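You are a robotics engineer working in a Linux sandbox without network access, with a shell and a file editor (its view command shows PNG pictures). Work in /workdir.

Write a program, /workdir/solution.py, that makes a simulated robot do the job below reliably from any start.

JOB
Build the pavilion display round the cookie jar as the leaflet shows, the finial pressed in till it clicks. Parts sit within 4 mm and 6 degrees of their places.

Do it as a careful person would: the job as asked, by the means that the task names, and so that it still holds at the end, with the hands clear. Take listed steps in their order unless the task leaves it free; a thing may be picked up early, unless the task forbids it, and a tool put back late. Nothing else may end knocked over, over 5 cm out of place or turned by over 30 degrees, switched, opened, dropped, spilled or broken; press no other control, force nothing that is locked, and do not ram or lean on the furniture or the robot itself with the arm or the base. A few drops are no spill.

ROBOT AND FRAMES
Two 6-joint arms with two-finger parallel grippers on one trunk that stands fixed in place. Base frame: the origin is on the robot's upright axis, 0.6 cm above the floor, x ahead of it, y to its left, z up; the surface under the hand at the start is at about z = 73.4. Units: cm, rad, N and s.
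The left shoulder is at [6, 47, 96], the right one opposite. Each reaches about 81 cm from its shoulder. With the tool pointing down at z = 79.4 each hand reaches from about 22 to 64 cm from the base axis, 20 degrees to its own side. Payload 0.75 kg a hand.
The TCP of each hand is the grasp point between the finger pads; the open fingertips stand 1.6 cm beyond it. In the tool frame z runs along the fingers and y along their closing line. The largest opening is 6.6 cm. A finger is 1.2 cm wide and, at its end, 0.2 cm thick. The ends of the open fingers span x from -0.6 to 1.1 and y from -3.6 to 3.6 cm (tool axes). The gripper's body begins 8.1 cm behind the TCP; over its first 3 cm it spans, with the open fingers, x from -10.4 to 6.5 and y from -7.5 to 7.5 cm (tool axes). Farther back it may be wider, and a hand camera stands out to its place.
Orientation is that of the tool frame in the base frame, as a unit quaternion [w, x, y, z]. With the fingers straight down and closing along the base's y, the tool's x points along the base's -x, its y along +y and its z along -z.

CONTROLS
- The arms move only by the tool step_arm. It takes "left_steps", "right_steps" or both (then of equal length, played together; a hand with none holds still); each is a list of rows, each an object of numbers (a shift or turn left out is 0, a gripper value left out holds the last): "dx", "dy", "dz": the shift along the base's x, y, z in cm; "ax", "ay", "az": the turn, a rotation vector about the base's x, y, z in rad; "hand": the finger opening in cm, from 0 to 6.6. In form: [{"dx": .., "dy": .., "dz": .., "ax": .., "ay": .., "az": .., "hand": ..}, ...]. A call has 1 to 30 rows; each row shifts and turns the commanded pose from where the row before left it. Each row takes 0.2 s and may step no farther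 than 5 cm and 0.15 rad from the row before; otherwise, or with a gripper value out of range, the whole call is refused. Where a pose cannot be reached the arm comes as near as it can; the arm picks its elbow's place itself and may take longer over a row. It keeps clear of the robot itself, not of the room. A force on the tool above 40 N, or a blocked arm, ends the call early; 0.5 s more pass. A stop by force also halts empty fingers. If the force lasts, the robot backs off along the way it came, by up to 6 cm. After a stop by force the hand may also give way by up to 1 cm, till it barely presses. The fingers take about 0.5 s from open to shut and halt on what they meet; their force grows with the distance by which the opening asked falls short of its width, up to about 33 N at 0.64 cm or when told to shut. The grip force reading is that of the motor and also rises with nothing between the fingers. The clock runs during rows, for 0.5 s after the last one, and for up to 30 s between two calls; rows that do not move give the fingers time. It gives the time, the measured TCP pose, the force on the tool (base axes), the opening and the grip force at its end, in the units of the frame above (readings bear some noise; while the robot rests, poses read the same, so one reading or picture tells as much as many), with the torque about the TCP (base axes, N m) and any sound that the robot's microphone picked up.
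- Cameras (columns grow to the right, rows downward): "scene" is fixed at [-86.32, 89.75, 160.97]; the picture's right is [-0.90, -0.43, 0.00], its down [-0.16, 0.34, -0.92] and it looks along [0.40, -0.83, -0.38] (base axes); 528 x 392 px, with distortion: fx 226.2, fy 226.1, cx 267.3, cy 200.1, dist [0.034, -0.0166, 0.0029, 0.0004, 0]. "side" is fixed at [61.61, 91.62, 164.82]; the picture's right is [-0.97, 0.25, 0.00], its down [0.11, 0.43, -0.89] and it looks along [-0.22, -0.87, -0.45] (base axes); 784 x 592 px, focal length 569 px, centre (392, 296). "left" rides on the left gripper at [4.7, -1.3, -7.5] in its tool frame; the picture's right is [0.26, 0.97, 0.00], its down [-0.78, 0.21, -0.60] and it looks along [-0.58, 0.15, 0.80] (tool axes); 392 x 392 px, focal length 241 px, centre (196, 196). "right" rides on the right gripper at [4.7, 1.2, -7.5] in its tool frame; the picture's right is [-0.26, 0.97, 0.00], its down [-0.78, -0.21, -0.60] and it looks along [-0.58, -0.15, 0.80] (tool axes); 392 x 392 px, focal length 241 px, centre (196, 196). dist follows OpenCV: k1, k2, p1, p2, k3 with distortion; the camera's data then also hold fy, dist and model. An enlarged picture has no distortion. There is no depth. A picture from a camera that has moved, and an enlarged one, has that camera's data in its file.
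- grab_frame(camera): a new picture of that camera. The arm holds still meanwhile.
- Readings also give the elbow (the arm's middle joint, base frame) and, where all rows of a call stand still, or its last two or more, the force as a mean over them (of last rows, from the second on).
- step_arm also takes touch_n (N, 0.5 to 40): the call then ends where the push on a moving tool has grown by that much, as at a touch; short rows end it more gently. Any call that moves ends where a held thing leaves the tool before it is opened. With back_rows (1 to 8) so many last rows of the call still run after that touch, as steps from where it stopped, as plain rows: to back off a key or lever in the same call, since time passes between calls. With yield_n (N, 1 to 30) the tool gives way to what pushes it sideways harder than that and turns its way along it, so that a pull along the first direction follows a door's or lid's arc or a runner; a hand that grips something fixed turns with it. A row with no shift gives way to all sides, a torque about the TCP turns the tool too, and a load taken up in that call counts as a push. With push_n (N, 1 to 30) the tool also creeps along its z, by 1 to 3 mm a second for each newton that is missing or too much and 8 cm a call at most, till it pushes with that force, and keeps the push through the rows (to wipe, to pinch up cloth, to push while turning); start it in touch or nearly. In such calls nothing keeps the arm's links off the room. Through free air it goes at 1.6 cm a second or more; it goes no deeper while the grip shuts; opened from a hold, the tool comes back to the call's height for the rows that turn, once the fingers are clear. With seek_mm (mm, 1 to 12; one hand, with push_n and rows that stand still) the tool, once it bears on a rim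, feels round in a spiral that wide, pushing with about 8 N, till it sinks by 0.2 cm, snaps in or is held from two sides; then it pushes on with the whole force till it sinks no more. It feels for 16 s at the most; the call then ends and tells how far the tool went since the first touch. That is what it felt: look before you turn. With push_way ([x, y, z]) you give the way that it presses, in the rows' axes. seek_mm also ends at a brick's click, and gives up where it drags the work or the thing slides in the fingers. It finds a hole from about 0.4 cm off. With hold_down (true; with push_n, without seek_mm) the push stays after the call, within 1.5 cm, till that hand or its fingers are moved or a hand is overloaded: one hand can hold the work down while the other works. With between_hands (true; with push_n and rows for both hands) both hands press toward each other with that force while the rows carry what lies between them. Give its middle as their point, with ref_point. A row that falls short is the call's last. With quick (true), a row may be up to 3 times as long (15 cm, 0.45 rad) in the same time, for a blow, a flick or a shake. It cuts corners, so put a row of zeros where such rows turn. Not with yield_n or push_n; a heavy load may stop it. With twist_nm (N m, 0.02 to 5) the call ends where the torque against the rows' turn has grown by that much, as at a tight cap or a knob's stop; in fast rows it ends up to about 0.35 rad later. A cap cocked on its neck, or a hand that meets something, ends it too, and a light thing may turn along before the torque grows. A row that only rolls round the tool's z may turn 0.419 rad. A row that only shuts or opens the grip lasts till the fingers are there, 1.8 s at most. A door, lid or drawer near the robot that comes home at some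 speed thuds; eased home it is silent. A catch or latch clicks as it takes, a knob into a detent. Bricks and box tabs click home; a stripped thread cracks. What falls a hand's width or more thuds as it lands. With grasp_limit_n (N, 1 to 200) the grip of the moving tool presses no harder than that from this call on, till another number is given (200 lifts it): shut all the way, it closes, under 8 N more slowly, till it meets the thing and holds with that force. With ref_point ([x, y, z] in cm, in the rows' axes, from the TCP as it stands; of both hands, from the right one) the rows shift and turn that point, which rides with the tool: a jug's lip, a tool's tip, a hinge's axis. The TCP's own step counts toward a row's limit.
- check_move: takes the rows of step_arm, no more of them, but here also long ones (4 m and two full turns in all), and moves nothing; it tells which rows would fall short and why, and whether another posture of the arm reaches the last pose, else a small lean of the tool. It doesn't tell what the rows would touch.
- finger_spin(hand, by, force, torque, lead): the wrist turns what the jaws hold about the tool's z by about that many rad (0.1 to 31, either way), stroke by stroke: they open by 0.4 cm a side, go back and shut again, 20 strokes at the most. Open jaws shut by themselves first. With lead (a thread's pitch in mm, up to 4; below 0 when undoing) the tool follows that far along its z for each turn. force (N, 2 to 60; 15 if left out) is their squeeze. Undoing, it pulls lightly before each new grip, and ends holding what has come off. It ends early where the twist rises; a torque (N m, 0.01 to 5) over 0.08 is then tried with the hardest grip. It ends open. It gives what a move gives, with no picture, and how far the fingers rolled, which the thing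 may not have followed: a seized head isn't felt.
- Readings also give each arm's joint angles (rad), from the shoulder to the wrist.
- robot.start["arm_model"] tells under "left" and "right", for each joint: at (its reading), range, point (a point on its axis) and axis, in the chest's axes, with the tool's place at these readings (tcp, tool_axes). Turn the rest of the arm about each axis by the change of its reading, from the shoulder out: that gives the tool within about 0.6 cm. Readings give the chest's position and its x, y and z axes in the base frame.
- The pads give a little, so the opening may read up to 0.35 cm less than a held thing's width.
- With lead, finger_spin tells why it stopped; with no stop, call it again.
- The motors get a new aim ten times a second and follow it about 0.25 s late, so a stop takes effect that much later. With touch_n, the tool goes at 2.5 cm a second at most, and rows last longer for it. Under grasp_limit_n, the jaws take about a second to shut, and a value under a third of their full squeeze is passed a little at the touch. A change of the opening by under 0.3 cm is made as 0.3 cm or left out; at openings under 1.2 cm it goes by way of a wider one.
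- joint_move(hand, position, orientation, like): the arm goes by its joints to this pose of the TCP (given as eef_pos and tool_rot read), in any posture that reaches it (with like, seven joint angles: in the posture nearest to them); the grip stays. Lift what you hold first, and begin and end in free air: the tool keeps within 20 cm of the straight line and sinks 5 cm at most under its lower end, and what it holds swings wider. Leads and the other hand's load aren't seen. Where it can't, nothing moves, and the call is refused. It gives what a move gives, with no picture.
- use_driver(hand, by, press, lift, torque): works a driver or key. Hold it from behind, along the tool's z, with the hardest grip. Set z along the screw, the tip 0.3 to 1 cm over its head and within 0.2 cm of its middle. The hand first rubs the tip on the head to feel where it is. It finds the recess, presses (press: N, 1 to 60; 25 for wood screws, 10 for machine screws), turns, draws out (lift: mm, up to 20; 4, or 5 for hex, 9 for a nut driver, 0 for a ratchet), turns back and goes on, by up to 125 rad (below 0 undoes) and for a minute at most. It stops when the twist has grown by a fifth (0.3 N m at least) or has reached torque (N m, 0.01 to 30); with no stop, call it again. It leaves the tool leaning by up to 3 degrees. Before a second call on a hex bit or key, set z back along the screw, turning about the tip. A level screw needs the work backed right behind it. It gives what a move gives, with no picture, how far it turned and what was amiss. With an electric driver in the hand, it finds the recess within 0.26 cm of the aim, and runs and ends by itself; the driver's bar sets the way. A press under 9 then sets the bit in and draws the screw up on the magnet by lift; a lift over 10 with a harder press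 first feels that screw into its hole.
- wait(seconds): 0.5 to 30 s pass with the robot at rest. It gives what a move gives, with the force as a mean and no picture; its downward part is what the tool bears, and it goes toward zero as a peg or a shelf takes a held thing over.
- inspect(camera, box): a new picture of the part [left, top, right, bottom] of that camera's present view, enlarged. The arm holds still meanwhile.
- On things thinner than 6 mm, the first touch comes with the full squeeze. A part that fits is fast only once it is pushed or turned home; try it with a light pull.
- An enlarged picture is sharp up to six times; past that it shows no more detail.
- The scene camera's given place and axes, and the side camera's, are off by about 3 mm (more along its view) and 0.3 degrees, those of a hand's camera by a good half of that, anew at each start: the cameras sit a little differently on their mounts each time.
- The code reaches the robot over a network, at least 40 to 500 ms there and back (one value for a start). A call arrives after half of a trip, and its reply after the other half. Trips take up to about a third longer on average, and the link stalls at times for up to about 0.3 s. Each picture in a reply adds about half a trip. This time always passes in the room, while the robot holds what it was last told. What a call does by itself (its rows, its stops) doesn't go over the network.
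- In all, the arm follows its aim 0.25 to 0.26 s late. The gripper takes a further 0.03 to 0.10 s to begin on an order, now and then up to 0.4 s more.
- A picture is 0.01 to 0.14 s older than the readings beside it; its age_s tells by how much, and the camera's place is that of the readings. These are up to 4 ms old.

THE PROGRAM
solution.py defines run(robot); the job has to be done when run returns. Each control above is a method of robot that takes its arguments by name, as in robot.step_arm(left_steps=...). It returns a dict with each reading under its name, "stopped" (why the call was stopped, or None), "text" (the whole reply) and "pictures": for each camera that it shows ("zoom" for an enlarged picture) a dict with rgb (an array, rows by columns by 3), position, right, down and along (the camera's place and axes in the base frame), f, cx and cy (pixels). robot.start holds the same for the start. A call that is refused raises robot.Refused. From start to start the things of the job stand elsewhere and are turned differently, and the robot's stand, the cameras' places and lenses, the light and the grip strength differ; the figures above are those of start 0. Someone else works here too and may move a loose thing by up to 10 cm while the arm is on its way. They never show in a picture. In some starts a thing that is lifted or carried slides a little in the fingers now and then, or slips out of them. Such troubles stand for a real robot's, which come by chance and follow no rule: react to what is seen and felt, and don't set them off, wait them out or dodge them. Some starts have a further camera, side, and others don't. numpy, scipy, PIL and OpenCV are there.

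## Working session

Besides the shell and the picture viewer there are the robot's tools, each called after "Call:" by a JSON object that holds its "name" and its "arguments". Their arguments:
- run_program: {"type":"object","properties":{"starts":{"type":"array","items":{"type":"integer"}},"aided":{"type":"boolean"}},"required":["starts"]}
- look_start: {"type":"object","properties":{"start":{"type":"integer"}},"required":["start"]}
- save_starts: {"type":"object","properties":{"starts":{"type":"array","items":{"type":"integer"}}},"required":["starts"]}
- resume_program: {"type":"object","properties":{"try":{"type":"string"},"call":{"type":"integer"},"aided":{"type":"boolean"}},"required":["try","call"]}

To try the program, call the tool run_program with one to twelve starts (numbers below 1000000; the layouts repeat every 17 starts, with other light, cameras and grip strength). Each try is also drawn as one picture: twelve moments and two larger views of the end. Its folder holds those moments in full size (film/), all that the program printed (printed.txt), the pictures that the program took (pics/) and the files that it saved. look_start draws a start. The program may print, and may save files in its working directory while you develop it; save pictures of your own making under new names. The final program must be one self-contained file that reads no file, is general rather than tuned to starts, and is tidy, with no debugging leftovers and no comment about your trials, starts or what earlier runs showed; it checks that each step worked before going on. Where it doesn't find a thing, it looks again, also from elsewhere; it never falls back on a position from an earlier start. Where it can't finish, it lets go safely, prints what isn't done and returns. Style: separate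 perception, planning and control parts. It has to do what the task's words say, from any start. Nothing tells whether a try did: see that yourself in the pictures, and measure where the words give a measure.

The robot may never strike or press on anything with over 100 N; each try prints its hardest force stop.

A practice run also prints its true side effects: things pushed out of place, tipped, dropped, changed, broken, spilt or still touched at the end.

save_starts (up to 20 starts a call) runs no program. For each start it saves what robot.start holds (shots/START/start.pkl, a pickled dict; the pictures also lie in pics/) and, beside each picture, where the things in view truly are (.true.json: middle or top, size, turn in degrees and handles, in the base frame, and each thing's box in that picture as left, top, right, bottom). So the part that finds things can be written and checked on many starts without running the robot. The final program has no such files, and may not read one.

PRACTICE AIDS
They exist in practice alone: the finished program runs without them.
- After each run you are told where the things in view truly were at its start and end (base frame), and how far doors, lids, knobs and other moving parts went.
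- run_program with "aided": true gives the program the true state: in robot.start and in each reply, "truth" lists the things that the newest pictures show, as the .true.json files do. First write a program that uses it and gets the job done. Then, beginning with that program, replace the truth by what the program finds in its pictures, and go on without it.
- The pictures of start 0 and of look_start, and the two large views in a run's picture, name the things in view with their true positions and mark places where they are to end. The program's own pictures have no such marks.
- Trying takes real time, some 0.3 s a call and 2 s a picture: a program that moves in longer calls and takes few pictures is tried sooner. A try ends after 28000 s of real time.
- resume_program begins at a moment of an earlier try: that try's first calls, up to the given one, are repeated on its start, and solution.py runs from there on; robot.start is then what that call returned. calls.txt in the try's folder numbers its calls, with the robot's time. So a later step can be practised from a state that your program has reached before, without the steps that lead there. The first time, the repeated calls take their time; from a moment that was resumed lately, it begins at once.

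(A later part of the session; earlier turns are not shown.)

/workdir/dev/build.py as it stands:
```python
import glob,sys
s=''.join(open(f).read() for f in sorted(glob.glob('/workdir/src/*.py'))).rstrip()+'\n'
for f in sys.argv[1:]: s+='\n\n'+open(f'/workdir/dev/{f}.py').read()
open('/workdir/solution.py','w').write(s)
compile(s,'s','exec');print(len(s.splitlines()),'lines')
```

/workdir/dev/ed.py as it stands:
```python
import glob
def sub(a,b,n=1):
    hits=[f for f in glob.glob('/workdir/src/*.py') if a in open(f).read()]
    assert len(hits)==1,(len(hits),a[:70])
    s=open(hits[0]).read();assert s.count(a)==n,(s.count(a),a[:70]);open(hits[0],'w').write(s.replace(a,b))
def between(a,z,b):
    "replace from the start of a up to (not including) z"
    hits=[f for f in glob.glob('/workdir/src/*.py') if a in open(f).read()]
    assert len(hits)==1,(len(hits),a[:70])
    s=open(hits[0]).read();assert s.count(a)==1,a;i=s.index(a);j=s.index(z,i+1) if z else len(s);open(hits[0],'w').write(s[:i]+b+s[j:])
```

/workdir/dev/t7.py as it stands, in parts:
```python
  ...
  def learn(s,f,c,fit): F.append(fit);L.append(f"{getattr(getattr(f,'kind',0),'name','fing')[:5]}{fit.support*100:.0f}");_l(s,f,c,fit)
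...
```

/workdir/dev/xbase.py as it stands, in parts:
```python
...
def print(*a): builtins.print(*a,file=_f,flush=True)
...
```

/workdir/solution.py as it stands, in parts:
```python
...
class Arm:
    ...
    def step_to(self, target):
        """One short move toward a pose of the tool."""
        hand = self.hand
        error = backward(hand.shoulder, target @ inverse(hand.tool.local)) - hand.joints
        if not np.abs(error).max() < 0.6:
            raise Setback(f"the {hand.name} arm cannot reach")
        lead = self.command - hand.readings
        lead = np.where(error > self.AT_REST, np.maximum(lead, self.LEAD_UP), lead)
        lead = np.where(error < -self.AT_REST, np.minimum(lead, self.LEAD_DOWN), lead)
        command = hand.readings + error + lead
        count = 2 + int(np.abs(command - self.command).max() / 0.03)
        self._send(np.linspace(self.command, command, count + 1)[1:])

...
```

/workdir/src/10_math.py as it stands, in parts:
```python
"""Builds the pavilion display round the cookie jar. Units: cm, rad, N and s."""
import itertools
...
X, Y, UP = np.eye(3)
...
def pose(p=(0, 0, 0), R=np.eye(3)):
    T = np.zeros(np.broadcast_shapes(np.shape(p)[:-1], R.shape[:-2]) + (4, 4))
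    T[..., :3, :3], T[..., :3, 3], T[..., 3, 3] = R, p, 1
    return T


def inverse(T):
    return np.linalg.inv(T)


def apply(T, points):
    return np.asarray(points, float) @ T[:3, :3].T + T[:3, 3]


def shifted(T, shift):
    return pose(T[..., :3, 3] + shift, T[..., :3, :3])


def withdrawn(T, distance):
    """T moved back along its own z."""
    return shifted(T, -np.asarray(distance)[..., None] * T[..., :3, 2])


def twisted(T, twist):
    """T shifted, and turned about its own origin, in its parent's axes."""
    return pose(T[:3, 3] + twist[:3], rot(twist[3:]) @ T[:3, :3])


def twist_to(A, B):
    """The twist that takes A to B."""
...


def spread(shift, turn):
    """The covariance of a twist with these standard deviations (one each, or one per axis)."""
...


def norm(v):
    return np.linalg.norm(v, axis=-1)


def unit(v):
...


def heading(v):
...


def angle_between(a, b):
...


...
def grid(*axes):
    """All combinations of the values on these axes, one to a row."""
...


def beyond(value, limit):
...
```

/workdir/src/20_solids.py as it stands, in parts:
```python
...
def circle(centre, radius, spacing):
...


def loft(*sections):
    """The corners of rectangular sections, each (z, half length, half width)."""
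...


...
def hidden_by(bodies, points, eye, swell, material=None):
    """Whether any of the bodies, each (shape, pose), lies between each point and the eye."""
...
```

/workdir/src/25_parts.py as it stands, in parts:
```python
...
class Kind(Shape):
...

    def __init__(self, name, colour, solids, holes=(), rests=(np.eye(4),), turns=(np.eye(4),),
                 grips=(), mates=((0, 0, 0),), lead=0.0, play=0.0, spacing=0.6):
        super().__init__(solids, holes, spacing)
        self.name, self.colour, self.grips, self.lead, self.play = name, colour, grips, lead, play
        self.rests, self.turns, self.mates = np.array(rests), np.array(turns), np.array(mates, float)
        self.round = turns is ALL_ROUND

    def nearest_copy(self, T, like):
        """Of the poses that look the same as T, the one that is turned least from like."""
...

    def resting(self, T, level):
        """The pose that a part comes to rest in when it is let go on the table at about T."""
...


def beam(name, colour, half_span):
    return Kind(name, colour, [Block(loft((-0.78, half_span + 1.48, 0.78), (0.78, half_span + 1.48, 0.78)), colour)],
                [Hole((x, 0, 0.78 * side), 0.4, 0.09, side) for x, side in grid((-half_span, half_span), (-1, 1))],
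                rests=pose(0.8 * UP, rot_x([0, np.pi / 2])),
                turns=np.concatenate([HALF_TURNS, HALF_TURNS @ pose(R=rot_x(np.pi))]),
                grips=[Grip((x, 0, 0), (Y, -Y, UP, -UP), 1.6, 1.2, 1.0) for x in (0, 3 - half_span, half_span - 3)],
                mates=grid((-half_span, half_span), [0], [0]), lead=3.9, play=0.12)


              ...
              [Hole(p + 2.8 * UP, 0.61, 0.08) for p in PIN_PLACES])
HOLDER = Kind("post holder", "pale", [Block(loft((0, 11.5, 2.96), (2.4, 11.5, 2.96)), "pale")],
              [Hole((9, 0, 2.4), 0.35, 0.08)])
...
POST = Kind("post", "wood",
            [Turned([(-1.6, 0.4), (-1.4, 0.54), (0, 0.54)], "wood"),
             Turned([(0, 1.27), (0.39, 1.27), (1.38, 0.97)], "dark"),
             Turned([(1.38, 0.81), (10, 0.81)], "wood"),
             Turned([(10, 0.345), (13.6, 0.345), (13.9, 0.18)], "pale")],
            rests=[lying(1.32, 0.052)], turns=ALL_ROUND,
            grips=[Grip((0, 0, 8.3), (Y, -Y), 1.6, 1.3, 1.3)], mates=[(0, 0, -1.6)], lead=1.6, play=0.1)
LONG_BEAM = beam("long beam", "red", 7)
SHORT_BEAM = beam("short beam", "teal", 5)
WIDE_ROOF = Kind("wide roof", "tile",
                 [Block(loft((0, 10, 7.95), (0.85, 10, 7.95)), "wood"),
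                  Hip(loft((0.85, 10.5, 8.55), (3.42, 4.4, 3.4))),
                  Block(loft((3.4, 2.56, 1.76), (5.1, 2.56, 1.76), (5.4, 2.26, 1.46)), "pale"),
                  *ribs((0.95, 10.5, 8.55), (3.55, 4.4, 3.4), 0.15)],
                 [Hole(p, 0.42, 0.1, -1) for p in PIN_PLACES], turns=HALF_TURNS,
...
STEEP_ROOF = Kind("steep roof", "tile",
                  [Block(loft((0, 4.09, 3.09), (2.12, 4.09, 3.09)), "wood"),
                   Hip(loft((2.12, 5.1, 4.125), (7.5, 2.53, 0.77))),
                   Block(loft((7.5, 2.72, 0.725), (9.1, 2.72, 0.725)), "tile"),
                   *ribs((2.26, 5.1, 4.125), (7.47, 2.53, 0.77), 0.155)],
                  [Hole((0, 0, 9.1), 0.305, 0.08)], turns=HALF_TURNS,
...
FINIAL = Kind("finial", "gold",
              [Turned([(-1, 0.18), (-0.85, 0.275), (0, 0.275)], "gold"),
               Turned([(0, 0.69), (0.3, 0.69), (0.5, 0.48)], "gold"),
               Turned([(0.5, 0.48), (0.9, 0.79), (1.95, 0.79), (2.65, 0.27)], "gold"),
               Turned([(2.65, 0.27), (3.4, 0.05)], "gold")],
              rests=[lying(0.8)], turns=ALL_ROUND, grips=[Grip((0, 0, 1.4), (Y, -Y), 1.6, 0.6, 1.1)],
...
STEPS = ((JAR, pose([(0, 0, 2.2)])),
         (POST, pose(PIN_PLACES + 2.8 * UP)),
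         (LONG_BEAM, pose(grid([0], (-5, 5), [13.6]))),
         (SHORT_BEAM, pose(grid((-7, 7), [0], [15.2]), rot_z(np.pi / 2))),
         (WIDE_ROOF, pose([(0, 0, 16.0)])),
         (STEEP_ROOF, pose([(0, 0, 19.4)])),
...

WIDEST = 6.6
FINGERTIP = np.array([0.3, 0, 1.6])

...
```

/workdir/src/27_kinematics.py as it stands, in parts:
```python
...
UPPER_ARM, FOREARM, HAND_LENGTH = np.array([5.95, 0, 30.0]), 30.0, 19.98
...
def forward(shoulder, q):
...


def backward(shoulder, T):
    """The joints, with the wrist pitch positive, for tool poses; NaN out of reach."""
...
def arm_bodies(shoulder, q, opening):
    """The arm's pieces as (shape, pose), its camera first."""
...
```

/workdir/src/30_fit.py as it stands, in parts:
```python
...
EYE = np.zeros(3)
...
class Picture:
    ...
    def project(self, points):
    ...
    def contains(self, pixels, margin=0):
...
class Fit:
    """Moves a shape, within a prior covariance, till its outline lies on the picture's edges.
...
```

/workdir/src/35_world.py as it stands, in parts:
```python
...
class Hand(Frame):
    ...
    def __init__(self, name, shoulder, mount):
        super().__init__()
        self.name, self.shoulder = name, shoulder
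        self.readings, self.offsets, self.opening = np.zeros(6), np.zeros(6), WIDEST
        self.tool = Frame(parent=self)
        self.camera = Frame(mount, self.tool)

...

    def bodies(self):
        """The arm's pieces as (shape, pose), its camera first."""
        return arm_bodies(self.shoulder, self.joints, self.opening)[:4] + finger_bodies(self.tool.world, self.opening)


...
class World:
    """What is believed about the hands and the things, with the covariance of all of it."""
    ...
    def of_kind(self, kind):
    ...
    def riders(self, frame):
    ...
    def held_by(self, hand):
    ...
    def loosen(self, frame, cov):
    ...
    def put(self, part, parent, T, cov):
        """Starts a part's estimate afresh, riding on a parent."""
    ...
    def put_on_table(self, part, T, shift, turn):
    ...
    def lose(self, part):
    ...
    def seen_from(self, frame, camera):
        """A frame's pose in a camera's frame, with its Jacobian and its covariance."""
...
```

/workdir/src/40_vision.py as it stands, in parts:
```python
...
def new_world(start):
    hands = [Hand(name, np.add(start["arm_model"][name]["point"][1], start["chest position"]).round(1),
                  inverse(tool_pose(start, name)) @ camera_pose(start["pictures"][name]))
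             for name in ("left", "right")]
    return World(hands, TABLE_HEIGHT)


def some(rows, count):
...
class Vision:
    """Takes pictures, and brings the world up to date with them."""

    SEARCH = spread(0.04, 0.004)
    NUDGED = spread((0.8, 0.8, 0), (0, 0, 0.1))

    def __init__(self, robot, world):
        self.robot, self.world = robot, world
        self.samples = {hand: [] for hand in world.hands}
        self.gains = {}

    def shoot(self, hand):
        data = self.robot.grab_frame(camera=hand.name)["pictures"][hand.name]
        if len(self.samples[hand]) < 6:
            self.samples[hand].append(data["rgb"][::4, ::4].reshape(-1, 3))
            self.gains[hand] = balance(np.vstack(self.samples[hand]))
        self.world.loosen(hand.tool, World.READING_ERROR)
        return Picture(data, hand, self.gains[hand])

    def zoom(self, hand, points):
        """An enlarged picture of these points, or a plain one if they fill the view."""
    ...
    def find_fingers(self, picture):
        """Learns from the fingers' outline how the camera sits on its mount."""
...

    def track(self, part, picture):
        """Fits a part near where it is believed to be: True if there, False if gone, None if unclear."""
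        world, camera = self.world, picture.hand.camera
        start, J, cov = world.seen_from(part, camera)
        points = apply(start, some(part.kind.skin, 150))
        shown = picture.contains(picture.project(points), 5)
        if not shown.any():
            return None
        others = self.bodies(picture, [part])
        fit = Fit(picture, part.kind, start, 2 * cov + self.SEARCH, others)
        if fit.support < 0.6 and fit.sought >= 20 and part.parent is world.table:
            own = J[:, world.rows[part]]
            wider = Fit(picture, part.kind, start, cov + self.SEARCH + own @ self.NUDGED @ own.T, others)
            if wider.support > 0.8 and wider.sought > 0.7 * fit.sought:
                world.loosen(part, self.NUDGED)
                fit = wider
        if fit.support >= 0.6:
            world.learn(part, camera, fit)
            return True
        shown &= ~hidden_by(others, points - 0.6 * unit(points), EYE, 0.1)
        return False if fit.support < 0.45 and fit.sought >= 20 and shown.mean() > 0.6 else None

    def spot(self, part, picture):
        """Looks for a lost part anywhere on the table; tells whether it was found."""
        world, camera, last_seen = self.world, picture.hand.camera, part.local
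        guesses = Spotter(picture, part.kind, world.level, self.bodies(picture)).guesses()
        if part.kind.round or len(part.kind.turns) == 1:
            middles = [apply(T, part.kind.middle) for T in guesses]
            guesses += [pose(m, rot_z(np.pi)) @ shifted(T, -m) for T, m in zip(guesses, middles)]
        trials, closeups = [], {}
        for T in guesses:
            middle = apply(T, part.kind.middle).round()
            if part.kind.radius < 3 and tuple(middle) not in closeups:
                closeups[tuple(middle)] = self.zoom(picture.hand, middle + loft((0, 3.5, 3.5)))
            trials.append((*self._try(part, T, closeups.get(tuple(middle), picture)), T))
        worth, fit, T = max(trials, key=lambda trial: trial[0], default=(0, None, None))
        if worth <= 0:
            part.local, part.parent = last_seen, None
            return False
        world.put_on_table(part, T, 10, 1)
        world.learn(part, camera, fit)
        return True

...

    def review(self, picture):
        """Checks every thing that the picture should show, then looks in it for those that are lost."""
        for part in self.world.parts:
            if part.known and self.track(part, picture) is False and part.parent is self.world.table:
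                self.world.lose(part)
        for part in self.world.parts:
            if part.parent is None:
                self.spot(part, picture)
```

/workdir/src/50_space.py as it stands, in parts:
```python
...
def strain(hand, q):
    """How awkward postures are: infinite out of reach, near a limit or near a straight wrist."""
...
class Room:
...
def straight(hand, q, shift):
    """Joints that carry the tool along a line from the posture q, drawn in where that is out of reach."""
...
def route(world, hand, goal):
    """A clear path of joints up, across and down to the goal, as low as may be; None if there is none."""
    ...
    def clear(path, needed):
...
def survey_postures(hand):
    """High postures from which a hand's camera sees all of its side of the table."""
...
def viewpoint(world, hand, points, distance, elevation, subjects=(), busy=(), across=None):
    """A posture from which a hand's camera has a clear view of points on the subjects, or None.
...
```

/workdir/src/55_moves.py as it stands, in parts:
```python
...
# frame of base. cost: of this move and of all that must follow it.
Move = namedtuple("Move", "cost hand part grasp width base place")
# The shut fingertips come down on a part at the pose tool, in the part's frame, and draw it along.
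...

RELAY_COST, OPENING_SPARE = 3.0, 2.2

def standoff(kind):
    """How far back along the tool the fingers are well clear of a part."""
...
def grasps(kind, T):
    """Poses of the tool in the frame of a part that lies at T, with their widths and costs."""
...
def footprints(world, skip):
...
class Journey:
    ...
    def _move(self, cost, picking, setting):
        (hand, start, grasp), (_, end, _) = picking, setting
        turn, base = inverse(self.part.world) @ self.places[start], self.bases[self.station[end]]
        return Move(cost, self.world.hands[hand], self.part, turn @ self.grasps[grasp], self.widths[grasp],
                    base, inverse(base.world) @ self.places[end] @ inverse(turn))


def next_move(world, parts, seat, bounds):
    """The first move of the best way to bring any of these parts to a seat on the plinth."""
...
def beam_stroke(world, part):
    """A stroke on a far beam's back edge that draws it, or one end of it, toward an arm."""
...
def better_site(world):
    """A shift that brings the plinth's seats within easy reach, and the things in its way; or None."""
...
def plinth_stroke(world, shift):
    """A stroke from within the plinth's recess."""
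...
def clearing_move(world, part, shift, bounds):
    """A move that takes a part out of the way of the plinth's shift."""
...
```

```bash
cd /workdir && cat > src/60_control.py <<'EOF'
# =============================================================================
# Control: moving one arm
# =============================================================================


class Setback(Exception):
    """A step did not work, and may be tried anew."""


class Arm:
    """Drives one arm, against the friction in its joints, to where the world believes it should be."""

    # How far a joint's command must lead its reading, at least, to move it up or down its range.
    # To raise the arm, the shoulder needs more lead for each centimetre of reach: its droop.
    LEAD_UP = np.radians([0.1, -0.4, 0.15, 0.12, 0.12, 0.12])
    LEAD_DOWN = np.radians([-0.1, 0.15, -0.5, -0.12, -0.12, -0.12])
    DROOPS = np.radians([0.03, 0.07])
    AT_REST = 0.0012
    ROW_SHIFT, ROW_TURN = 4.0, 0.13

    def __init__(self, robot, world, hand):
        self.robot, self.world, self.hand = robot, world, hand
        self.signs = np.array([-1, 1, 1, -1, 1, -1]) if hand.name == "left" else np.ones(6)
        self.clicked, self.adrift, self.droop = False, True, self.DROOPS.mean()
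        self._read(robot.start)
        self.command = hand.readings

    @property
    def _reach(self):
        return norm((withdrawn(self.hand.world, HAND_LENGTH / 2)[:3, 3] - self.hand.shoulder)[:2])

    @property
    def _lead_down(self):
        return self.LEAD_DOWN - (0, self.droop * self._reach, 0, 0, 0, 0)

    def _read(self, reply):
        name = self.hand.name
        self.world.move(self.hand, np.delete(reply[name + "_joint angles"], 2) * self.signs)
        self.hand.opening = reply[name + "_width"]
        self.force = np.array(reply[name + "_contact_force"])
        self.clicked |= "click" in reply["text"]

    def anchor(self):
        """Sets the command anew, so that it is known exactly. Only for use in free air."""
        q = self.hand.readings + (self.LEAD_UP + self._lead_down) / 2
        T = forward(self.hand.shoulder, q)
        self._read(self.robot.joint_move(hand=self.hand.name, position=T[:3, 3].tolist(),
                                         orientation=np.roll(Rotation.from_matrix(T[:3, :3]).as_quat(), 1).tolist(),
                                         like=np.insert(q * self.signs, 2, 0).tolist()))
        self.command, self.adrift = q, False

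    def _send(self, commands, opening=None, **options):
        """Plays one row for each of the joint commands."""
        poses = [forward(self.hand.shoulder, q) for q in [self.command, *commands]]
        rows = [dict(zip(("dx", "dy", "dz", "ax", "ay", "az"), twist_to(A, B).tolist()))
                for A, B in zip(poses, poses[1:])]
        if opening is not None:
            rows[0]["hand"] = float(np.clip(opening, 0, WIDEST))
        reply = self.robot.step_arm(**{self.hand.name + "_steps": rows}, **options)
        self._read(reply)
        if reply["stopped"] or "out of reach" in reply["text"]:
            self.command, self.adrift = self.hand.readings, True
            raise Setback(f"the {self.hand.name} arm stopped short")
        self.command = commands[-1]

    def grip(self, opening):
        self._send([self.command] * 2, opening)

    def relax(self):
        """Stops pressing on whatever the tool bears on."""
        readings = self.hand.readings
        self._ramp(readings + np.clip(self.command - readings, self._lead_down, self.LEAD_UP))

    def _ramp(self, command):
        self._send(np.linspace(self.command, command, 3 + int(np.abs(command - self.command).max() / 0.03))[1:])

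    def follow(self, path, pace=1.0, **options):
        """Moves along a dense path of joints, easing in and out."""
        path = np.array(path) - self.hand.offsets
        path += np.linspace(1, 0, len(path))[:, None] * (self.command - path[0])
        poses = [forward(self.hand.shoulder, q) for q in path]
        steps = np.array([twist_to(A, B) for A, B in zip(poses, poses[1:])])
        rows = np.r_[0, np.cumsum(np.max([norm(steps[:, :3]) / self.ROW_SHIFT, norm(steps[:, 3:]) / self.ROW_TURN,
                                          np.abs(np.diff(path, axis=0)).max(1) / self.ROW_TURN], axis=0))] / pace
        for share in np.array_split(np.linspace(0, rows[-1], 1000), int(rows[-1] / 25) + 1):
            speed = np.convolve(np.ones(int(np.ptp(share)) + 1), np.ones(3))
            marks = share[0] + np.ptp(share) * np.cumsum(np.r_[speed, 0]) / speed.sum()
            self._send(np.transpose([np.interp(marks, rows, joint) for joint in path.T]), **options)

    def step_to(self, target):
        """One short move toward a pose of the tool."""
        hand = self.hand
        error = hand.posture(target) - hand.joints
        if not np.abs(error).max() < 0.6:
            raise Setback(f"the {hand.name} arm cannot reach")
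        lead, lift = self.command - hand.readings, hand.readings[1]
        lead = np.where(error > self.AT_REST, np.maximum(lead, self.LEAD_UP), lead)
        lead = np.where(error < -self.AT_REST, np.minimum(lead, self._lead_down), lead)
        self._ramp(hand.readings + error + lead)
        if hand.readings[1] < lift - 3 * self.AT_REST:
            droop = np.clip((hand.readings[1] - self.command[1]) / self._reach, *self.DROOPS)
            self.droop += 0.25 * (droop - self.droop)

    def settle(self, target, points, play):
        """Steps till points that ride on the tool are, sideways, within the play of their places at target."""
        for _ in range(8):
            off = apply(self.hand.tool.world, points) - apply(target, points)
            if norm(off[:, :2]).max() < play and np.abs(off[:, 2]).max() < 0.3:
                return True
            self.step_to(target)
        return False

    def glide(self, target, step=0.4, push=7.0):
        """Moves straight to a pose in short steps. False if something pushed back harder than push."""
        start = self.hand.tool.world
        length, way = norm((target - start)[:3, 3]), unit((target - start)[:3, 3])
        friction = 5 + 8 * norm(way[:2])
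        for _ in range(int(length / step + push / 3) + 8):
            left = (target - self.hand.tool.world)[:3, 3] @ way
            if left < 0.08:
                break
            self.step_to(twisted(target, twist_to(target, start) * beyond(left, step) / length))
            gone = left - (target - self.hand.tool.world)[:3, 3] @ way
            if -self.force @ way > friction + push and gone < 0.6 * min(left, step):
                self.relax()
                return False
        return True


EOF
cat > src/65_handling.py <<'EOF'
# =============================================================================
# Control: looking about, and picking up, setting down and drawing along the parts
# =============================================================================


class Handler:
    """Carries out planned moves and strokes with both arms, and checks each by sight and touch."""

    JUST_GRIPPED = spread((0.2, 0.06, 0.2), 0.04)
    JUST_LET_GO = spread(0.2, 0.03)

    def __init__(self, robot, world):
        self.world, self.vision = world, Vision(robot, world)
        self.arms = {hand: Arm(robot, world, hand) for hand in world.hands}

    def travel(self, hand, goal):
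        """Takes a hand to a posture; the other arm makes way if it has to."""
        if np.isinf(strain(hand, goal)):
            raise Setback(f"the {hand.name} arm cannot reach")
        other, path = self.world.other(hand), route(self.world, hand, goal)
        if path is None and goal is not PARKED:
            self.travel(other, PARKED)
            path = route(self.world, hand, goal)
        if path is None:
            raise Setback(f"the {hand.name} arm has no clear way")
        self.arms[hand].follow(path, 0.6 if self.world.held_by(hand) else 1.0)

    def survey(self):
        """Raises both arms and looks over the whole table."""
        for hand, arm in self.arms.items():
            arm.anchor()
            arm.follow(straight(hand, hand.joints, max(self.world.level + 36 - hand.world[2, 3], 1) * UP))
        for hand, arm in self.arms.items():
            arm.follow(np.linspace(hand.joints, PARKED, 30))
        for hand, arm in self.arms.items():
            mounted = False
            for posture in survey_postures(hand):
                arm.follow(np.linspace(hand.joints, posture, 30))
                picture = self.vision.shoot(hand)
                mounted = mounted or self.vision.find_fingers(picture)
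                self.vision.review(picture)
            arm.follow(np.linspace(hand.joints, PARKED, 30))

    def search(self, wanted, bounds):
        """Looks from one place after another till the wanted things are found."""
        for hand, posture in lookouts(self.world, wanted, bounds):
            self.travel(hand, posture)
            self.vision.review(self.vision.shoot(hand))
            if all(part.known for part in wanted):
                return

    def confirm(self, hand, part):
        """Makes sure that a part ahead of a hand is still where the hand is going."""
        before = part.world
        seen = self.vision.review(self.vision.shoot(hand))
        change = twist_to(before, part.world)
        if part not in seen and part.parent is self.world.table:
            self.world.lose(part)
        if part not in seen or norm(change[:3]) > 2 or norm(change[3:]) > 0.3:
            raise Setback(f"the {part.kind.name} is not where it was")

    def pick_up(self, move):
        hand, part, arm, kind = move.hand, move.part, self.arms[move.hand], move.part.kind

        def tool(back):
            return withdrawn(part.world @ move.grasp, back)

        arm.grip(move.opening)
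        self.travel(hand, hand.posture(tool(standoff(kind))))
        for back in (standoff(kind) - 2, 0):
            self.confirm(hand, part)
            ahead = (tool(0) - hand.tool.world)[:3, 3] @ tool(0)[:3, 2]
            arm.settle(tool(ahead), [FINGERTIP], 0.3)
            if not arm.glide(tool(back), 0.7):
                raise Setback(f"the fingers met something on the way to the {kind.name}")
        arm.settle(tool(0), [FINGERTIP], 0.15)
        arm.grip(0)
        if abs(hand.opening - move.width) > 0.45:
            arm.grip(move.opening)
            raise Setback(f"the fingers missed the {kind.name}")
        planned = inverse(move.grasp)
        slip = twist_to(pose(), inverse(hand.tool.world) @ tool(0)) * (1, 0, 1, 0, 1, 0)
        self.world.put(part, hand.tool, hand.tool.world @ twisted(pose(), slip) @ planned, self.JUST_GRIPPED)
        arm.glide(shifted(hand.tool.world, (kind.lead * (kind is POST) + 1.5) * UP), 0.6, 15)

    def measure(self, move, watcher):
        """Looks at a held part and at where it is to go, with its own hand's camera and the watcher's."""
        world, part = self.world, move.part
        if abs(move.hand.opening - move.width) > 0.8:
            raise Setback(f"the {part.kind.name} has slipped")
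        seen = self.vision.watch(part, move.base, self.pictures(move, watcher))
        if part not in seen:
            raise Setback(f"the {part.kind.name} does not show in the fingers")
        if move.base is not world.table and not seen - {part}:
            world.lose(move.base)
            raise Setback(f"the {move.base.kind.name} is not where it was")

    def pictures(self, move, watcher):
        pictures = [self.vision.shoot(move.hand)]
        if watcher:
            pictures.insert(0, self.vision.zoom(watcher, scene_of(self.world, move)))
        return pictures

    def post_watcher(self, move):
        """Brings the free hand's camera to where it sees a move's end from the side; None if it cannot."""
        watcher = self.world.other(move.hand)
        posture = None if move.base is self.world.table else watching_posture(self.world, move)
        path = None if posture is None else route(self.world, watcher, posture)
        if path is None:
            return None
        self.arms[watcher].grip(WIDEST)
        self.arms[watcher].follow(path)
        self.vision.review(self.vision.shoot(watcher))
        return watcher

    def set_down(self, move):
        hand, part, arm, kind = move.hand, move.part, self.arms[move.hand], move.part.kind
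        lead = kind.lead if move.base is not self.world.table else 0

        def tool(height):
            return shifted(destination(self.world, move), height * UP) @ inverse(part.local)

        self.vision.watch(part, None, [self.vision.shoot(hand)])
        self.travel(hand, hand.posture(tool(lead + HOVER)))
        watcher = self.post_watcher(move)
        for _ in range(5):
            self.measure(move, watcher)
            if self.insert(move, watcher, tool) if lead else self.lower(move, tool):
                return self.let_go(move, watcher)
            arm.glide(shifted(hand.tool.world, beyond(lead + 1.2, misfit(self.world, move)[:, 2].min()) * UP), 0.5, 15)
        raise Setback(f"the {kind.name} would not go in")

    def insert(self, move, watcher, tool):
        """Lines a held part up just over its seat, starts it in, and takes it home if it has entered."""
        arm, part, kind = self.arms[move.hand], move.part, move.part.kind
        arm.settle(tool(max(misfit(self.world, move)[:, 2].mean(), kind.lead + 1)), apply(part.local, kind.mates), 0.4)
        arm.glide(tool(kind.lead + 0.6), 0.7)
        self.measure(move, watcher)
        arm.settle(tool(kind.lead + 0.35), apply(part.local, kind.mates), kind.play)
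        arm.glide(tool(kind.lead - 0.4), 0.3)
        self.measure(move, watcher)
        off = misfit(self.world, move)
        if norm(off[:, :2]).max() > 0.4 or off[:, 2].max() > kind.lead - 0.15:
            return False
        return self.press(move, tool) if kind is FINIAL else self.lower(move, tool)

    def lower(self, move, tool):
        """Lowers a held part till it bears; tells whether that is at its place."""
        self.arms[move.hand].glide(tool(-0.25), 0.35, 5)
        return misfit(self.world, move)[:, 2].mean() < 0.4

    def press(self, move, tool):
        arm = self.arms[move.hand]
        arm.clicked = False
        arm.glide(tool(-0.6), 0.2, 27)
        return arm.clicked

    def let_go(self, move, watcher):
        """Opens the fingers, draws them back, and checks where the part has come to rest."""
        world, hand, part, arm = self.world, move.hand, move.part, self.arms[move.hand]
        arm.relax()
        arm.grip(move.opening)
        if move.base is world.table:
            world.put_on_table(part, part.kind.resting(part.world, world.level), 0.3, 0.1)
        else:
            world.put(part, move.base, part.world, self.JUST_LET_GO)
        arm.glide(withdrawn(hand.tool.world, standoff(part.kind)), 0.8, 15)
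        pictures = self.pictures(move, watcher)
        if not [picture for picture in pictures if self.vision.track(part, picture)]:
            world.lose(part)
            raise Setback(f"the {part.kind.name} does not show where it was put")
        if move.base is not world.table:
            if not fits(part, move.place):
                raise Setback(f"the {part.kind.name} is not home")
            world.put(part, move.base, destination(world, move), World.IN_SEAT)
            part.seat = move.place
            for picture in pictures:
                self.vision.track(part, picture)

    def draw(self, stroke):
        """Bears on a part with the shut fingertips and draws it along the table."""
        hand, part, arm = stroke.hand, stroke.part, self.arms[stroke.hand]
        arm.grip(0)
        self.travel(hand, hand.posture(shifted(part.world @ stroke.tool, 4 * UP)))
        self.confirm(hand, part)
        tool = part.world @ stroke.tool
        arm.settle(shifted(tool, 3 * UP), [FINGERTIP], 0.2)
        arm.glide(shifted(tool, -0.3 * UP), 0.35, 4)
        arm.adrift = True
        arm.follow(straight(hand, hand.joints, stroke.shift), 0.1, push_n=4, push_way=[0, 0, -1])
        self.back_off(hand)
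        self.world.lose(part)
        part.local = shifted(part.local, stroke.shift)

    def back_off(self, hand):
        """Lifts a hand clear of what it may bear on, and makes its command exact again."""
        arm = self.arms[hand]
        if arm.adrift:
            arm.follow(straight(hand, hand.joints, 7 * UP), 0.3)
            arm.anchor()


EOF
cat > src/70_job.py <<'EOF'
# =============================================================================
# The job
# =============================================================================


class Builder:
    """Works through the leaflet, one seat at a time."""

    TRIES_PER_SEAT = 10

    def __init__(self, robot):
        self.world = new_world(robot.start)
        self.handler = Handler(robot, self.world)
        self.bounds = None

    def build(self):
        self.handler.survey()
        self.bounds = extent(self.world)
        self.persist(self.site_plinth)
        for kind, seats in STEPS:
            for seat in far_first(self.world, seats):
                if not self.persist(lambda: self.advance(kind, seat)):
                    return

    def persist(self, action):
        for _ in range(self.TRIES_PER_SEAT):
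            try:
                self.find_lost()
                if action():
                    return True
            except Setback as setback:
                self.recover(setback)
        return False

    def find_lost(self):
        lost = [part for part in self.world.parts if part.parent is None]
        if lost:
            self.handler.search(lost, self.bounds)

    def site_plinth(self):
        better = better_site(self.world)
        if better is None:
            return True
        shift, in_the_way = better
        if in_the_way:
            move = clearing_move(self.world, in_the_way[0], shift, self.bounds)
            return move is None or self.carry(move)
        stroke = plinth_stroke(self.world, shift)
        return stroke is None or self.handler.draw(stroke)

    def advance(self, kind, seat):
        """Makes one move toward filling a seat; tells whether it is filled."""
        world = self.world
        parts = [part for part in world.of_kind(kind) if part.known and not seated(world, part)]
        move = next_move(world, parts, seat, self.bounds)
        if move:
            self.carry(move)
            return move.base is world.plinth
        for part in parts:
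            stroke = beam_stroke(world, part) if kind in (LONG_BEAM, SHORT_BEAM) else None
            if stroke:
                return self.handler.draw(stroke)
        raise Setback(f"no {kind.name} can be brought to its seat")

    def carry(self, move):
        back = move._replace(base=move.part.parent, place=move.part.local)
        self.handler.pick_up(move)
        for leg in (move, move, back, back):
            try:
                return self.handler.set_down(leg)
            except Setback as setback:
                self.recover(setback)
                if not self.world.held_by(move.hand):
                    raise

    def recover(self, setback):
        for hand in self.world.hands:
            self.handler.back_off(hand)


def run(robot):
    Builder(robot).build()
EOF
cd dev && python - <<'EOF'
from ed import *
sub('''    def bodies(self):
        """The arm's pieces as (shape, pose), its camera first."""
        return arm_bodies(self.shoulder, self.joints''','''    def posture(self, tool):
        return backward(self.shoulder, tool @ inverse(self.tool.local))

    def bodies(self):
        """The arm's pieces as (shape, pose), its camera first."""
        return arm_bodies(self.shoulder, self.joints''')
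sub('''        super().__init__()
        self.kind = kind
''','''        super().__init__()
        self.kind, self.seat = kind, None
''')
between('    def track(self, part, picture):','    def spot(self','''    def track(self, part, picture):
        """Fits a part near where it is believed to be: True if there, False if gone, None if unclear."""
        world, camera = self.world, picture.hand.camera
        start, J, cov = world.seen_from(part, camera)
        points = apply(start, some(part.kind.skin, 150))
        shown = picture.contains(picture.project(points), 5)
        if not shown.any():
            return None
        others = self.bodies(picture, [part])
        fit = Fit(picture, part.kind, start, 2 * cov + self.SEARCH, others)
        if fit.support < 0.7 and fit.sought >= 20 and not isinstance(part.parent, Part):
            own, slack = J[:, world.rows[part]], self.NUDGED if part.parent is world.table else self.SLID
            wider = Fit(picture, part.kind, start, cov + self.SEARCH + own @ slack @ own.T, others)
            if wider.support > 0.8 and wider.sought > 0.7 * fit.sought:
                world.loosen(part, slack)
                fit = wider
        if fit.support >= 0.6:
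            world.learn(part, camera, fit)
            return True
        shown &= ~hidden_by(others, points - 0.6 * unit(points), EYE, 0.1)
        return False if fit.support < 0.45 and fit.sought >= 20 and shown.mean() > 0.6 else None

    def watch(self, load, base, pictures):
        """Follows a held part, and a base with all that rides on it; gives those that were seen."""
        things = [base, *self.world.riders(base)] if isinstance(base, Part) else []
        self.world.loosen(load, self.SLID / 16)
        if things:
            self.world.loosen(base, self.NUDGED / 100)
        return {thing for picture in pictures for thing in things + [load] if self.track(thing, picture)}

''')
sub('''    NUDGED = spread((0.8, 0.8, 0), (0, 0, 0.1))
''','''    NUDGED = spread((0.8, 0.8, 0), (0, 0, 0.1))
    SLID = spread((0.6, 0.2, 0.6), (0.04, 0.12, 0.04))
''')
between('    def review(self, picture):',None,'''    def review(self, picture):
        """Checks every thing that the picture should show, and gives those that it does; then looks for lost ones."""
        seen = set()
        for part in self.world.parts:
            there = self.track(part, picture) if part.known else None
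            if there:
                seen.add(part)
            elif there is False and part.parent is self.world.table:
                self.world.lose(part)
        for part in self.world.parts:
            if part.parent is None:
                self.spot(part, picture)
        return seen


''')
sub('"cost hand part grasp width base place")','"cost hand part grasp width opening base place")')
sub('''turn @ self.grasps[grasp], self.widths[grasp],
''','''turn @ self.grasps[grasp], self.widths[grasp],
                    min(self.widths[grasp] + OPENING_SPARE, WIDEST),
''')
sub('RELAY_COST, OPENING_SPARE = 3.0, 2.2','RELAY_COST, OPENING_SPARE, HOVER = 3.0, 2.2, 3.0')
sub('''WIDEST = 6.6
''','''# The kind of part whose pin, tenon or hole takes each kind.
BEARERS = {LONG_BEAM: POST, SHORT_BEAM: POST, WIDE_ROOF: POST, STEEP_ROOF: WIDE_ROOF, FINIAL: STEEP_ROOF}

WIDEST = 6.6
''')
sub('def beam(name, colour, half_span):','def beam(name, colour, half_span, lead):')
sub('lead=3.9, play','lead=lead, play')
sub('"red", 7)','"red", 7, 3.9)')
sub('"teal", 5)','"teal", 5, 2.3)')
open('/workdir/src/57_seats.py','w').write('''def extent(world):
    """The corners of the stretch of table that the known things cover."""
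    points = footprints(world, ()).data
    return np.array([points.min(0), points.max(0)])


def far_first(world, seats):
    places = (world.plinth.world @ seats)[:, :3, 3]
    return seats[np.argsort(-np.min([norm(places - hand.shoulder) for hand in world.hands], 0))]


def fits(part, seat):
    off = twist_to(seat, part.kind.nearest_copy(part.local, seat))
    return norm(off[:3]) < 0.35 and norm(off[3:]) < 0.08


def seated(world, part):
    return part.parent is world.plinth and part.seat is not None


def bearers(world, move):
    return [part for part in world.riders(move.base) if seated(world, part) and part.kind is BEARERS.get(move.part.kind)]


def destination(world, move):
    """Where a move's part goes, given how far the parts that take it are off their own seats."""
    T, under = move.base.world @ move.place, bearers(world, move)
    if not under:
        return T
    mates = apply(T, move.part.kind.mates)
    takers = [min(under, key=lambda part: norm(part.middle - mate)) for mate in mates]
    offs = np.array([apply(part.world @ inverse(move.base.world @ part.seat), mate) - mate
                     for part, mate in zip(takers, mates)])
    arms = mates - mates.mean(0)
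    return twisted(T, np.r_[offs.mean(0), np.cross(arms, offs).sum(0) * UP / max((arms ** 2).sum(), 1)])


def misfit(world, move):
    """How far each mate of a move's part is from its place."""
    return apply(move.part.world, move.part.kind.mates) - apply(destination(world, move), move.part.kind.mates)


def scene_of(world, move):
    """Points round a move's part, its destination and what takes it there."""
    kind, T = move.part.kind, destination(world, move)
    near = np.vstack([part.skin for part in bearers(world, move) or [move.base]])
    near = near[cKDTree(apply(T, kind.mates)).query(near)[0] < 7]
    return np.vstack([apply(move.part.world, kind.corners), apply(T, kind.corners), near])


def watching_posture(world, move):
    """A posture for the free arm from which it sees a move's part go in, or None."""
    hand, kind, T = move.hand, move.part.kind, destination(world, move)
    tool = T @ inverse(move.part.local)
    postures = hand.posture(np.array([tool, hand.tool.world, withdrawn(tool, standoff(kind))]))
    busy = [body for q in postures if np.isfinite(q).all() for body in arm_bodies(hand.shoulder, q, move.opening)]
    points = apply(T, np.vstack([some(kind.skin, 24), np.repeat(kind.mates + kind.lead * UP, 12 // len(kind.mates), 0)]))
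    return viewpoint(world, world.other(hand), points, 28, 0.35, [move.part, *bearers(world, move)], busy,
                     heading(tool[:3, 1]) if kind is FINIAL else None)


def lookouts(world, wanted, bounds):
    """Yields hands and postures to look for lost things from: at where they were, then all over the table."""
    free = [hand for hand in world.hands if not world.held_by(hand)]

    def views(middle, distance, elevation):
        for hand in sorted(free, key=lambda hand: norm(hand.shoulder - middle)):
            busy = arm_bodies(world.other(hand).shoulder, PARKED, WIDEST)
            q = viewpoint(world, hand, middle + loft((0, 4, 4), (0, 0, 0)), distance, elevation, busy=busy)
            if q is not None:
                yield hand, q

    for part in wanted:
        if not part.known and part.local[:3, 3].any():
            yield from views(np.r_[part.middle[:2], world.level + 1], 22 + part.kind.radius, 1.1)
    for hand in free:
        yield from ((hand, q) for q in survey_postures(hand))
    for middle in grid(np.arange(*bounds[:, 0], 20) + 5, np.arange(*bounds[:, 1], 20) + 5, [world.level + 1]):
        yield from views(middle, 25, 1.1)


''')
EOF
cat > log.py <<'EOF'
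import pickle,time,traceback,os,zlib,base64
np.set_printoptions(precision=2,suppress=True,linewidth=200)
class D:
    n=0;t=0;out=None;truth=[];fits=[];pics={};snaps={};stop=None;B=None;verbose=False;setbacks=0;maxset=8;t0=time.time();state=None;recs=[]
def L(*a): print(f'[{D.n}]',*a,file=D.out,flush=True)
class Halt(BaseException): pass
def nm(p): return 'table' if not isinstance(p,Part) else p.kind.name.replace('post holder','holder').replace('cookie ','').split()[0][:6]+(str(D.B.world.of_kind(p.kind).index(p)) if len(D.B.world.of_kind(p.kind))>1 else '')
def snap():
    w=D.B.world;fr=list(w.rows);H=D.B.handler
    return dict(cov=w.cov.copy(),frames=[{k:(('F',fr.index(v)) if isinstance(v,Frame) else v) for k,v in f.__dict__.items() if k!='kind'} for f in fr],
      arms=[{k:v for k,v in a.__dict__.items() if k not in('robot','world','hand')} for a in H.arms.values()],gains=[H.vision.gains.get(h) for h in w.hands],bounds=D.B.bounds)
def restore(B,s):
    w=B.world;fr=list(w.rows);w.cov=s['cov'].copy();B.bounds=s['bounds']
    for f,d in zip(fr,s['frames']): f.__dict__.update({k:(fr[v[1]] if isinstance(v,tuple) and len(v)==2 and isinstance(v[0],str) else v) for k,v in d.items()})
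    for a,d in zip(B.handler.arms.values(),s['arms']): a.__dict__.update(d)
    for h,g in zip(w.hands,s['gains']):
        if g is not None: B.handler.vision.gains[h]=g;B.handler.vision.samples[h]=[0]*9
class Tap:
    def __init__(s,r): s.r=r;s.start=r.start;s.Refused=r.Refused
    def __getattr__(s,k):
        def f(**kw):
            D.n+=1
            try: r=getattr(s.r,k)(**kw)
            except s.Refused as e: L('REFUSED',k,e);raise
            D.t=r.get('time_s',D.t)
            if k in('grab_frame','inspect'): D.truth=r.get('truth') or [];D.data=list(r['pictures'].values())[0]
            ex=[l for l in r['text'].splitlines() if any(x in l.lower() for x in('sound','reach','stop','click','thud','heard'))]
            if ex or r['stopped']: L('!!',k,r['stopped'],ex)
            return r
        return f
def flush_pics():
    for n,(pic,fits) in D.pics.items():
        s=2 if pic.size[0]<500 else 1
        im=cv2.resize(pic.rgb.clip(0,255).astype(np.uint8)[...,::-1],None,fx=s,fy=s,interpolation=cv2.INTER_CUBIC)
        for f in fits:
            if f.sought>=f.FEWEST:
                for p,k in zip(f.scan.pixels,f.hits): cv2.circle(im,tuple(np.rint(((p+.5)*s-.5)*8).astype(int).tolist()),12,(0,255,0) if k>.5 else (255,0,255),-1,cv2.LINE_AA,3)
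        cv2.imwrite(f'f{n:04d}.jpg',cv2.resize(im,(640,640),interpolation=cv2.INTER_AREA),[1,80])
    D.pics={}
def wrap(c,name,before=None,after=None):
    o=getattr(c,name)
    def f(s,*a,**k):
        b=before(s,*a,**k) if before else None
        r=o(s,*a,**k)
        if after: after(s,r,b,*a,**k)
        return r
    setattr(c,name,f)
def _pic(s,r,b,data,hand,gain):
    if np.ndim(gain):
        if len(D.pics)>8: keep=dict(list(D.pics.items())[-3:]);flush_pics();D.pics=keep
        s.n=D.n;s.truth=D.truth;D.pics[D.n]=(s,[]);D.snaps[D.n]=dict(snap(),hand=hand.name,cam={k:data[k] for k in('f','cx','cy')},truth=D.truth)
wrap(Picture,'__init__',after=_pic)
wrap(Fit,'__init__',after=lambda s,*a:D.fits.append(s))
def tru(p,pic):
    c=[t for t in pic.truth if t['name'].replace('pavilion ','')==p.kind.name]
    if not c: return ''
    t=min(c,key=lambda t:norm(t['centre']-p.middle));e=p.middle-t['centre']
    return f"({e[0]:.1f},{e[1]:.1f},{e[2]:.1f})"
def _tr(s,r,b,p,pic):
    F=[f for f in D.fits if f.sought>=Fit.FEWEST]
    if F:
        f=max(F,key=lambda f:f.support);D.pics.get(pic.n,(0,[]))[1].append(f);d=twist_to(b,inverse(pic.hand.camera.world)@p.world)
        D.recs.append(f"{'' if D.last==pic.n else f'#{pic.n}{pic.hand.name[0]} '}{nm(p)}{'=' if r else '?' if r is None else '!'}{f.support*100:.0f}{'w'*(len(F)>1)}"+(f"/{norm(d[:3]):.2f}{tru(p,pic)}" if r and (norm(d[:3])>.15 or p.parent in[h.tool for h in s.world.hands]) else ''));D.last=pic.n
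D.last=0
wrap(Vision,'track',lambda s,p,pic:(D.fits.clear(),inverse(pic.hand.camera.world)@p.world)[1],_tr)
def _sp(s,r,b,p,pic):
    F=[f for f in D.fits if f.sought>=Fit.FEWEST]
    if F:
        f=max(F,key=lambda f:f.found-.7*f.sought);D.pics.get(f.scan.picture.n,(0,[]))[1].append(f)
        D.recs.append(f"#{pic.n}{'SPOT' if r else 'nospot'}:{nm(p)}{f.support*100:.0f}/{f.sought}"+(tru(p,pic) if r else ''))
wrap(Vision,'spot',lambda *a:D.fits.clear(),_sp)
def _fl(*a,**k):
    if D.recs: L('  see',' '.join(D.recs));D.recs=[];D.last=0
for _n in('review','watch'): wrap(Vision,_n,after=_fl)
def lean(T): return angle_between(T[:3,2],-UP)
def _mv(tag):
    def f(s,m,*a):
        D.snaps[D.n]={**D.snaps.get(D.n,{}),'resume':snap()}
        L(tag,nm(m.part),m.hand.name,f'cost {m.cost:.1f} lean {lean(m.part.world@m.grasp):.2f}>{lean(m.base.world@m.place@m.grasp):.2f} open {m.opening:.1f} at',m.part.middle,'to',nm(m.base),m.place[:3,3],f't={D.t:.0f} real={time.time()-D.t0:.0f} cpu={time.process_time():.0f}')
        if tag=='PICK' and D.stop and D.stop(m): raise Halt
    return f
wrap(Handler,'pick_up',_mv('PICK'),lambda s,r,b,m:L('  held',m.hand.opening));wrap(Handler,'set_down',_mv('SET'))
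wrap(Handler,'measure',after=lambda s,r,b,m,w:L('  misfit',*misfit(s.world,m),'inhand',twist_to(pose(),m.part.local@m.grasp)))
def _lg(s,r,b,m,w):
    _fl();L('  DONE',twist_to(m.place,m.part.local))
wrap(Handler,'let_go',lambda s,m,w:L('  letgo',*misfit(s.world,m)),_lg)
wrap(Handler,'draw',lambda s,k:L('DRAW',nm(k.part),k.hand.name,k.part.middle,k.shift,f'lean {lean(k.part.world@k.tool):.2f}'))
wrap(Handler,'search',lambda s,w,*a:L('SEARCH',[nm(p) for p in w]))
wrap(Handler,'survey',after=lambda s,*a:L('SURVEYED',f'{s.world.level:.2f}',[np.degrees(h.offsets).round(1) for h in s.world.hands],'lost',[nm(p) for p in s.world.parts if not p.known]))
wrap(Arm,'glide',lambda s,*a:D.n,lambda s,r,b,T,*a:L('    glide',r,D.n-b,(s.hand.tool.world-T)[:3,3],s.force))
wrap(Arm,'settle',lambda s,*a:D.n,lambda s,r,b,T,P,*a:D.n>b and L('    settle',r,D.n-b,(apply(s.hand.tool.world,P)-apply(T,P))[0]))
def _st(s,r,b,T):
    e=twist_to(T,s.hand.tool.world);print(f'[{D.n}]',s.hand.name[0],T[:3,3],e[:3],np.degrees(e[3:]),np.degrees(s.command-s.hand.readings),s.force,f'{np.degrees(s.droop):.3f}',file=D.steps)
wrap(Arm,'step_to',after=_st)
def _sb(s,*a):
    Exception.__init__(s,*a);_fl();L('SETBACK',*a);D.setbacks+=1
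    if D.setbacks>D.maxset: raise Halt
Setback.__init__=_sb
wrap(Builder,'__init__',after=lambda s,*a:(setattr(D,'B',s),D.state and restore(s,D.state)))
_run=run
def run(robot):
    D.out=open('out.txt','w');D.steps=open('steps.txt','w');D.t0=time.time();tap=Tap(robot)
    if D.state: tap.start={**D.start,**{k:v for k,v in robot.start.items() if k!='pictures'}};Handler.survey=lambda s:None
    try: _run(tap)
    except Halt: L('HALT')
    except Exception: L(traceback.format_exc());print('crash')
    _fl();flush_pics();L(f'END t={D.t:.0f} real={time.time()-D.t0:.0f} cpu={time.process_time():.0f}');D.out.close();D.steps.close()
    for s in D.snaps.values():
        if 'cov' in s: s['cov']=s['cov'].astype(np.float32)
    st={k:v for k,v in tap.start.items() if k!='pictures'};st['pictures']={h:{**tap.start['pictures'][h],'rgb':tap.start['pictures'][h]['rgb']*0} for h in('left','right')}
    open('snaps.pkz','wb').write(zlib.compress(pickle.dumps(dict(start=st,snaps=D.snaps)),1))
EOF
echo "D.stop=lambda m:m.part.kind is POST and len(D.B.world.riders(D.B.world.plinth))>=2; D.maxset=3" > s1.py; python build.py log s1
```

```text
2061 lines
```

Call:
{"name": "run_program", "arguments": {"starts": [4,13], "aided": true}}

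```text
start 4: the program ran to its end; ended at 237 s after 136 calls; force stops 0; side effects: none; picture: runs/011_start4/film.png
truly, at the start (base frame, cm): pavilion plinth middle [50.0, -39.9, 75.0], turned -6.0 degrees; post middle [33.4, 12.1, 82.2], turned -105.0 degrees; post middle [32.2, 7.8, 82.2], turned -105.0 degrees; post middle [31.0, 3.5, 82.2], turned -105.0 degrees; post middle [29.9, -0.9, 82.2], turned -105.0 degrees; cookie jar middle [39.3, -23.2, 76.5], turned -134.0 degrees; long beam middle [52.8, 8.5, 74.4], turned -29.0 degrees; long beam middle [63.7, -17.0, 74.4], turned 106.0 degrees; short beam middle [50.4, -15.1, 74.4], turned 87.0 degrees; short beam middle [39.5, 12.0, 74.4], turned -94.0 degrees; wide roof middle [39.0, -68.2, 76.3], turned 86.0 degrees; steep roof middle [28.7, -46.2, 78.2], turned -83.0 degrees; finial middle [27.1, -32.4, 74.4], turned -62.0 degrees; post holder middle [31.0, 3.5, 74.8], turned -105.0 degrees
truly, at the end (base frame, cm): pavilion plinth middle [50.0, -39.9, 75.0], turned -6.0 degrees; post middle [33.5, 15.2, 82.2], turned -100.0 degrees; post middle [32.7, 10.8, 82.2], turned -109.0 degrees; post middle [31.9, 6.3, 82.2], turned -111.0 degrees; post middle [37.4, 8.1, 74.6], turned 177.0 degrees; cookie jar middle [39.3, -23.2, 76.5], turned -134.0 degrees; long beam middle [52.8, 8.5, 74.4], turned -29.0 degrees; long beam middle [63.7, -17.0, 74.4], turned 106.0 degrees; short beam middle [50.4, -15.1, 74.4], turned 87.0 degrees; short beam middle [39.5, 12.0, 74.4], turned -94.0 degrees; wide roof middle [39.0, -68.2, 76.3], turned 86.0 degrees; steep roof middle [28.7, -46.2, 78.2], turned -83.0 degrees; finial middle [27.1, -32.4, 74.4], turned -62.0 degrees; pavilion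 leaflet middle [74.0, -55.8, 86.9], turned -94.0 degrees
crash

start 13: the program ran to its end; ended at 203 s after 124 calls; force stops 0; side effects: none; picture: runs/011_start13/film.png
truly, at the start (base frame, cm): pavilion plinth middle [35.4, -21.1, 76.1], turned 83.0 degrees; post middle [33.9, 13.9, 83.2], turned -77.0 degrees; post middle [34.9, 9.5, 83.2], turned -77.0 degrees; post middle [36.0, 5.2, 83.2], turned -77.0 degrees; post middle [37.0, 0.8, 83.2], turned -77.0 degrees; cookie jar middle [52.3, -35.4, 77.5], turned -141.0 degrees; long beam middle [49.6, -20.8, 75.5], turned -83.0 degrees; long beam middle [61.2, -3.6, 75.5], turned -103.0 degrees; short beam middle [45.8, 21.8, 75.5], turned -27.0 degrees; short beam middle [51.4, 5.7, 75.5], turned -95.0 degrees; wide roof middle [44.4, -56.3, 77.4], turned -99.0 degrees; steep roof middle [26.5, -59.1, 79.2], turned 162.0 degrees; post holder middle [36.0, 5.2, 75.9], turned -77.0 degrees; pavilion leaflet middle [70.5, -49.4, 87.9], turned -91.0 degrees
truly, at the end (base frame, cm): pavilion plinth middle [35.4, -21.1, 76.1], turned 83.0 degrees; post middle [33.9, 13.9, 83.2], turned -77.0 degrees; post middle [34.9, 9.5, 83.2], turned -77.0 degrees; post middle [36.0, 5.2, 83.2], turned -77.0 degrees; post middle [37.0, 0.8, 83.2], turned -77.0 degrees; cookie jar middle [34.1, -21.0, 79.5], turned -121.0 degrees; long beam middle [49.6, -20.8, 75.5], turned -83.0 degrees; long beam middle [61.2, -3.6, 75.5], turned -103.0 degrees; short beam middle [45.8, 21.8, 75.5], turned -27.0 degrees; short beam middle [51.4, 5.7, 75.5], turned -95.0 degrees; wide roof middle [44.4, -56.3, 77.4], turned -99.0 degrees; steep roof middle [26.5, -59.1, 79.2], turned 162.0 degrees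; finial middle [60.3, -21.8, 75.5], turned -24.0 degrees; post holder middle [36.0, 5.2, 75.9], turned -77.0 degrees
```

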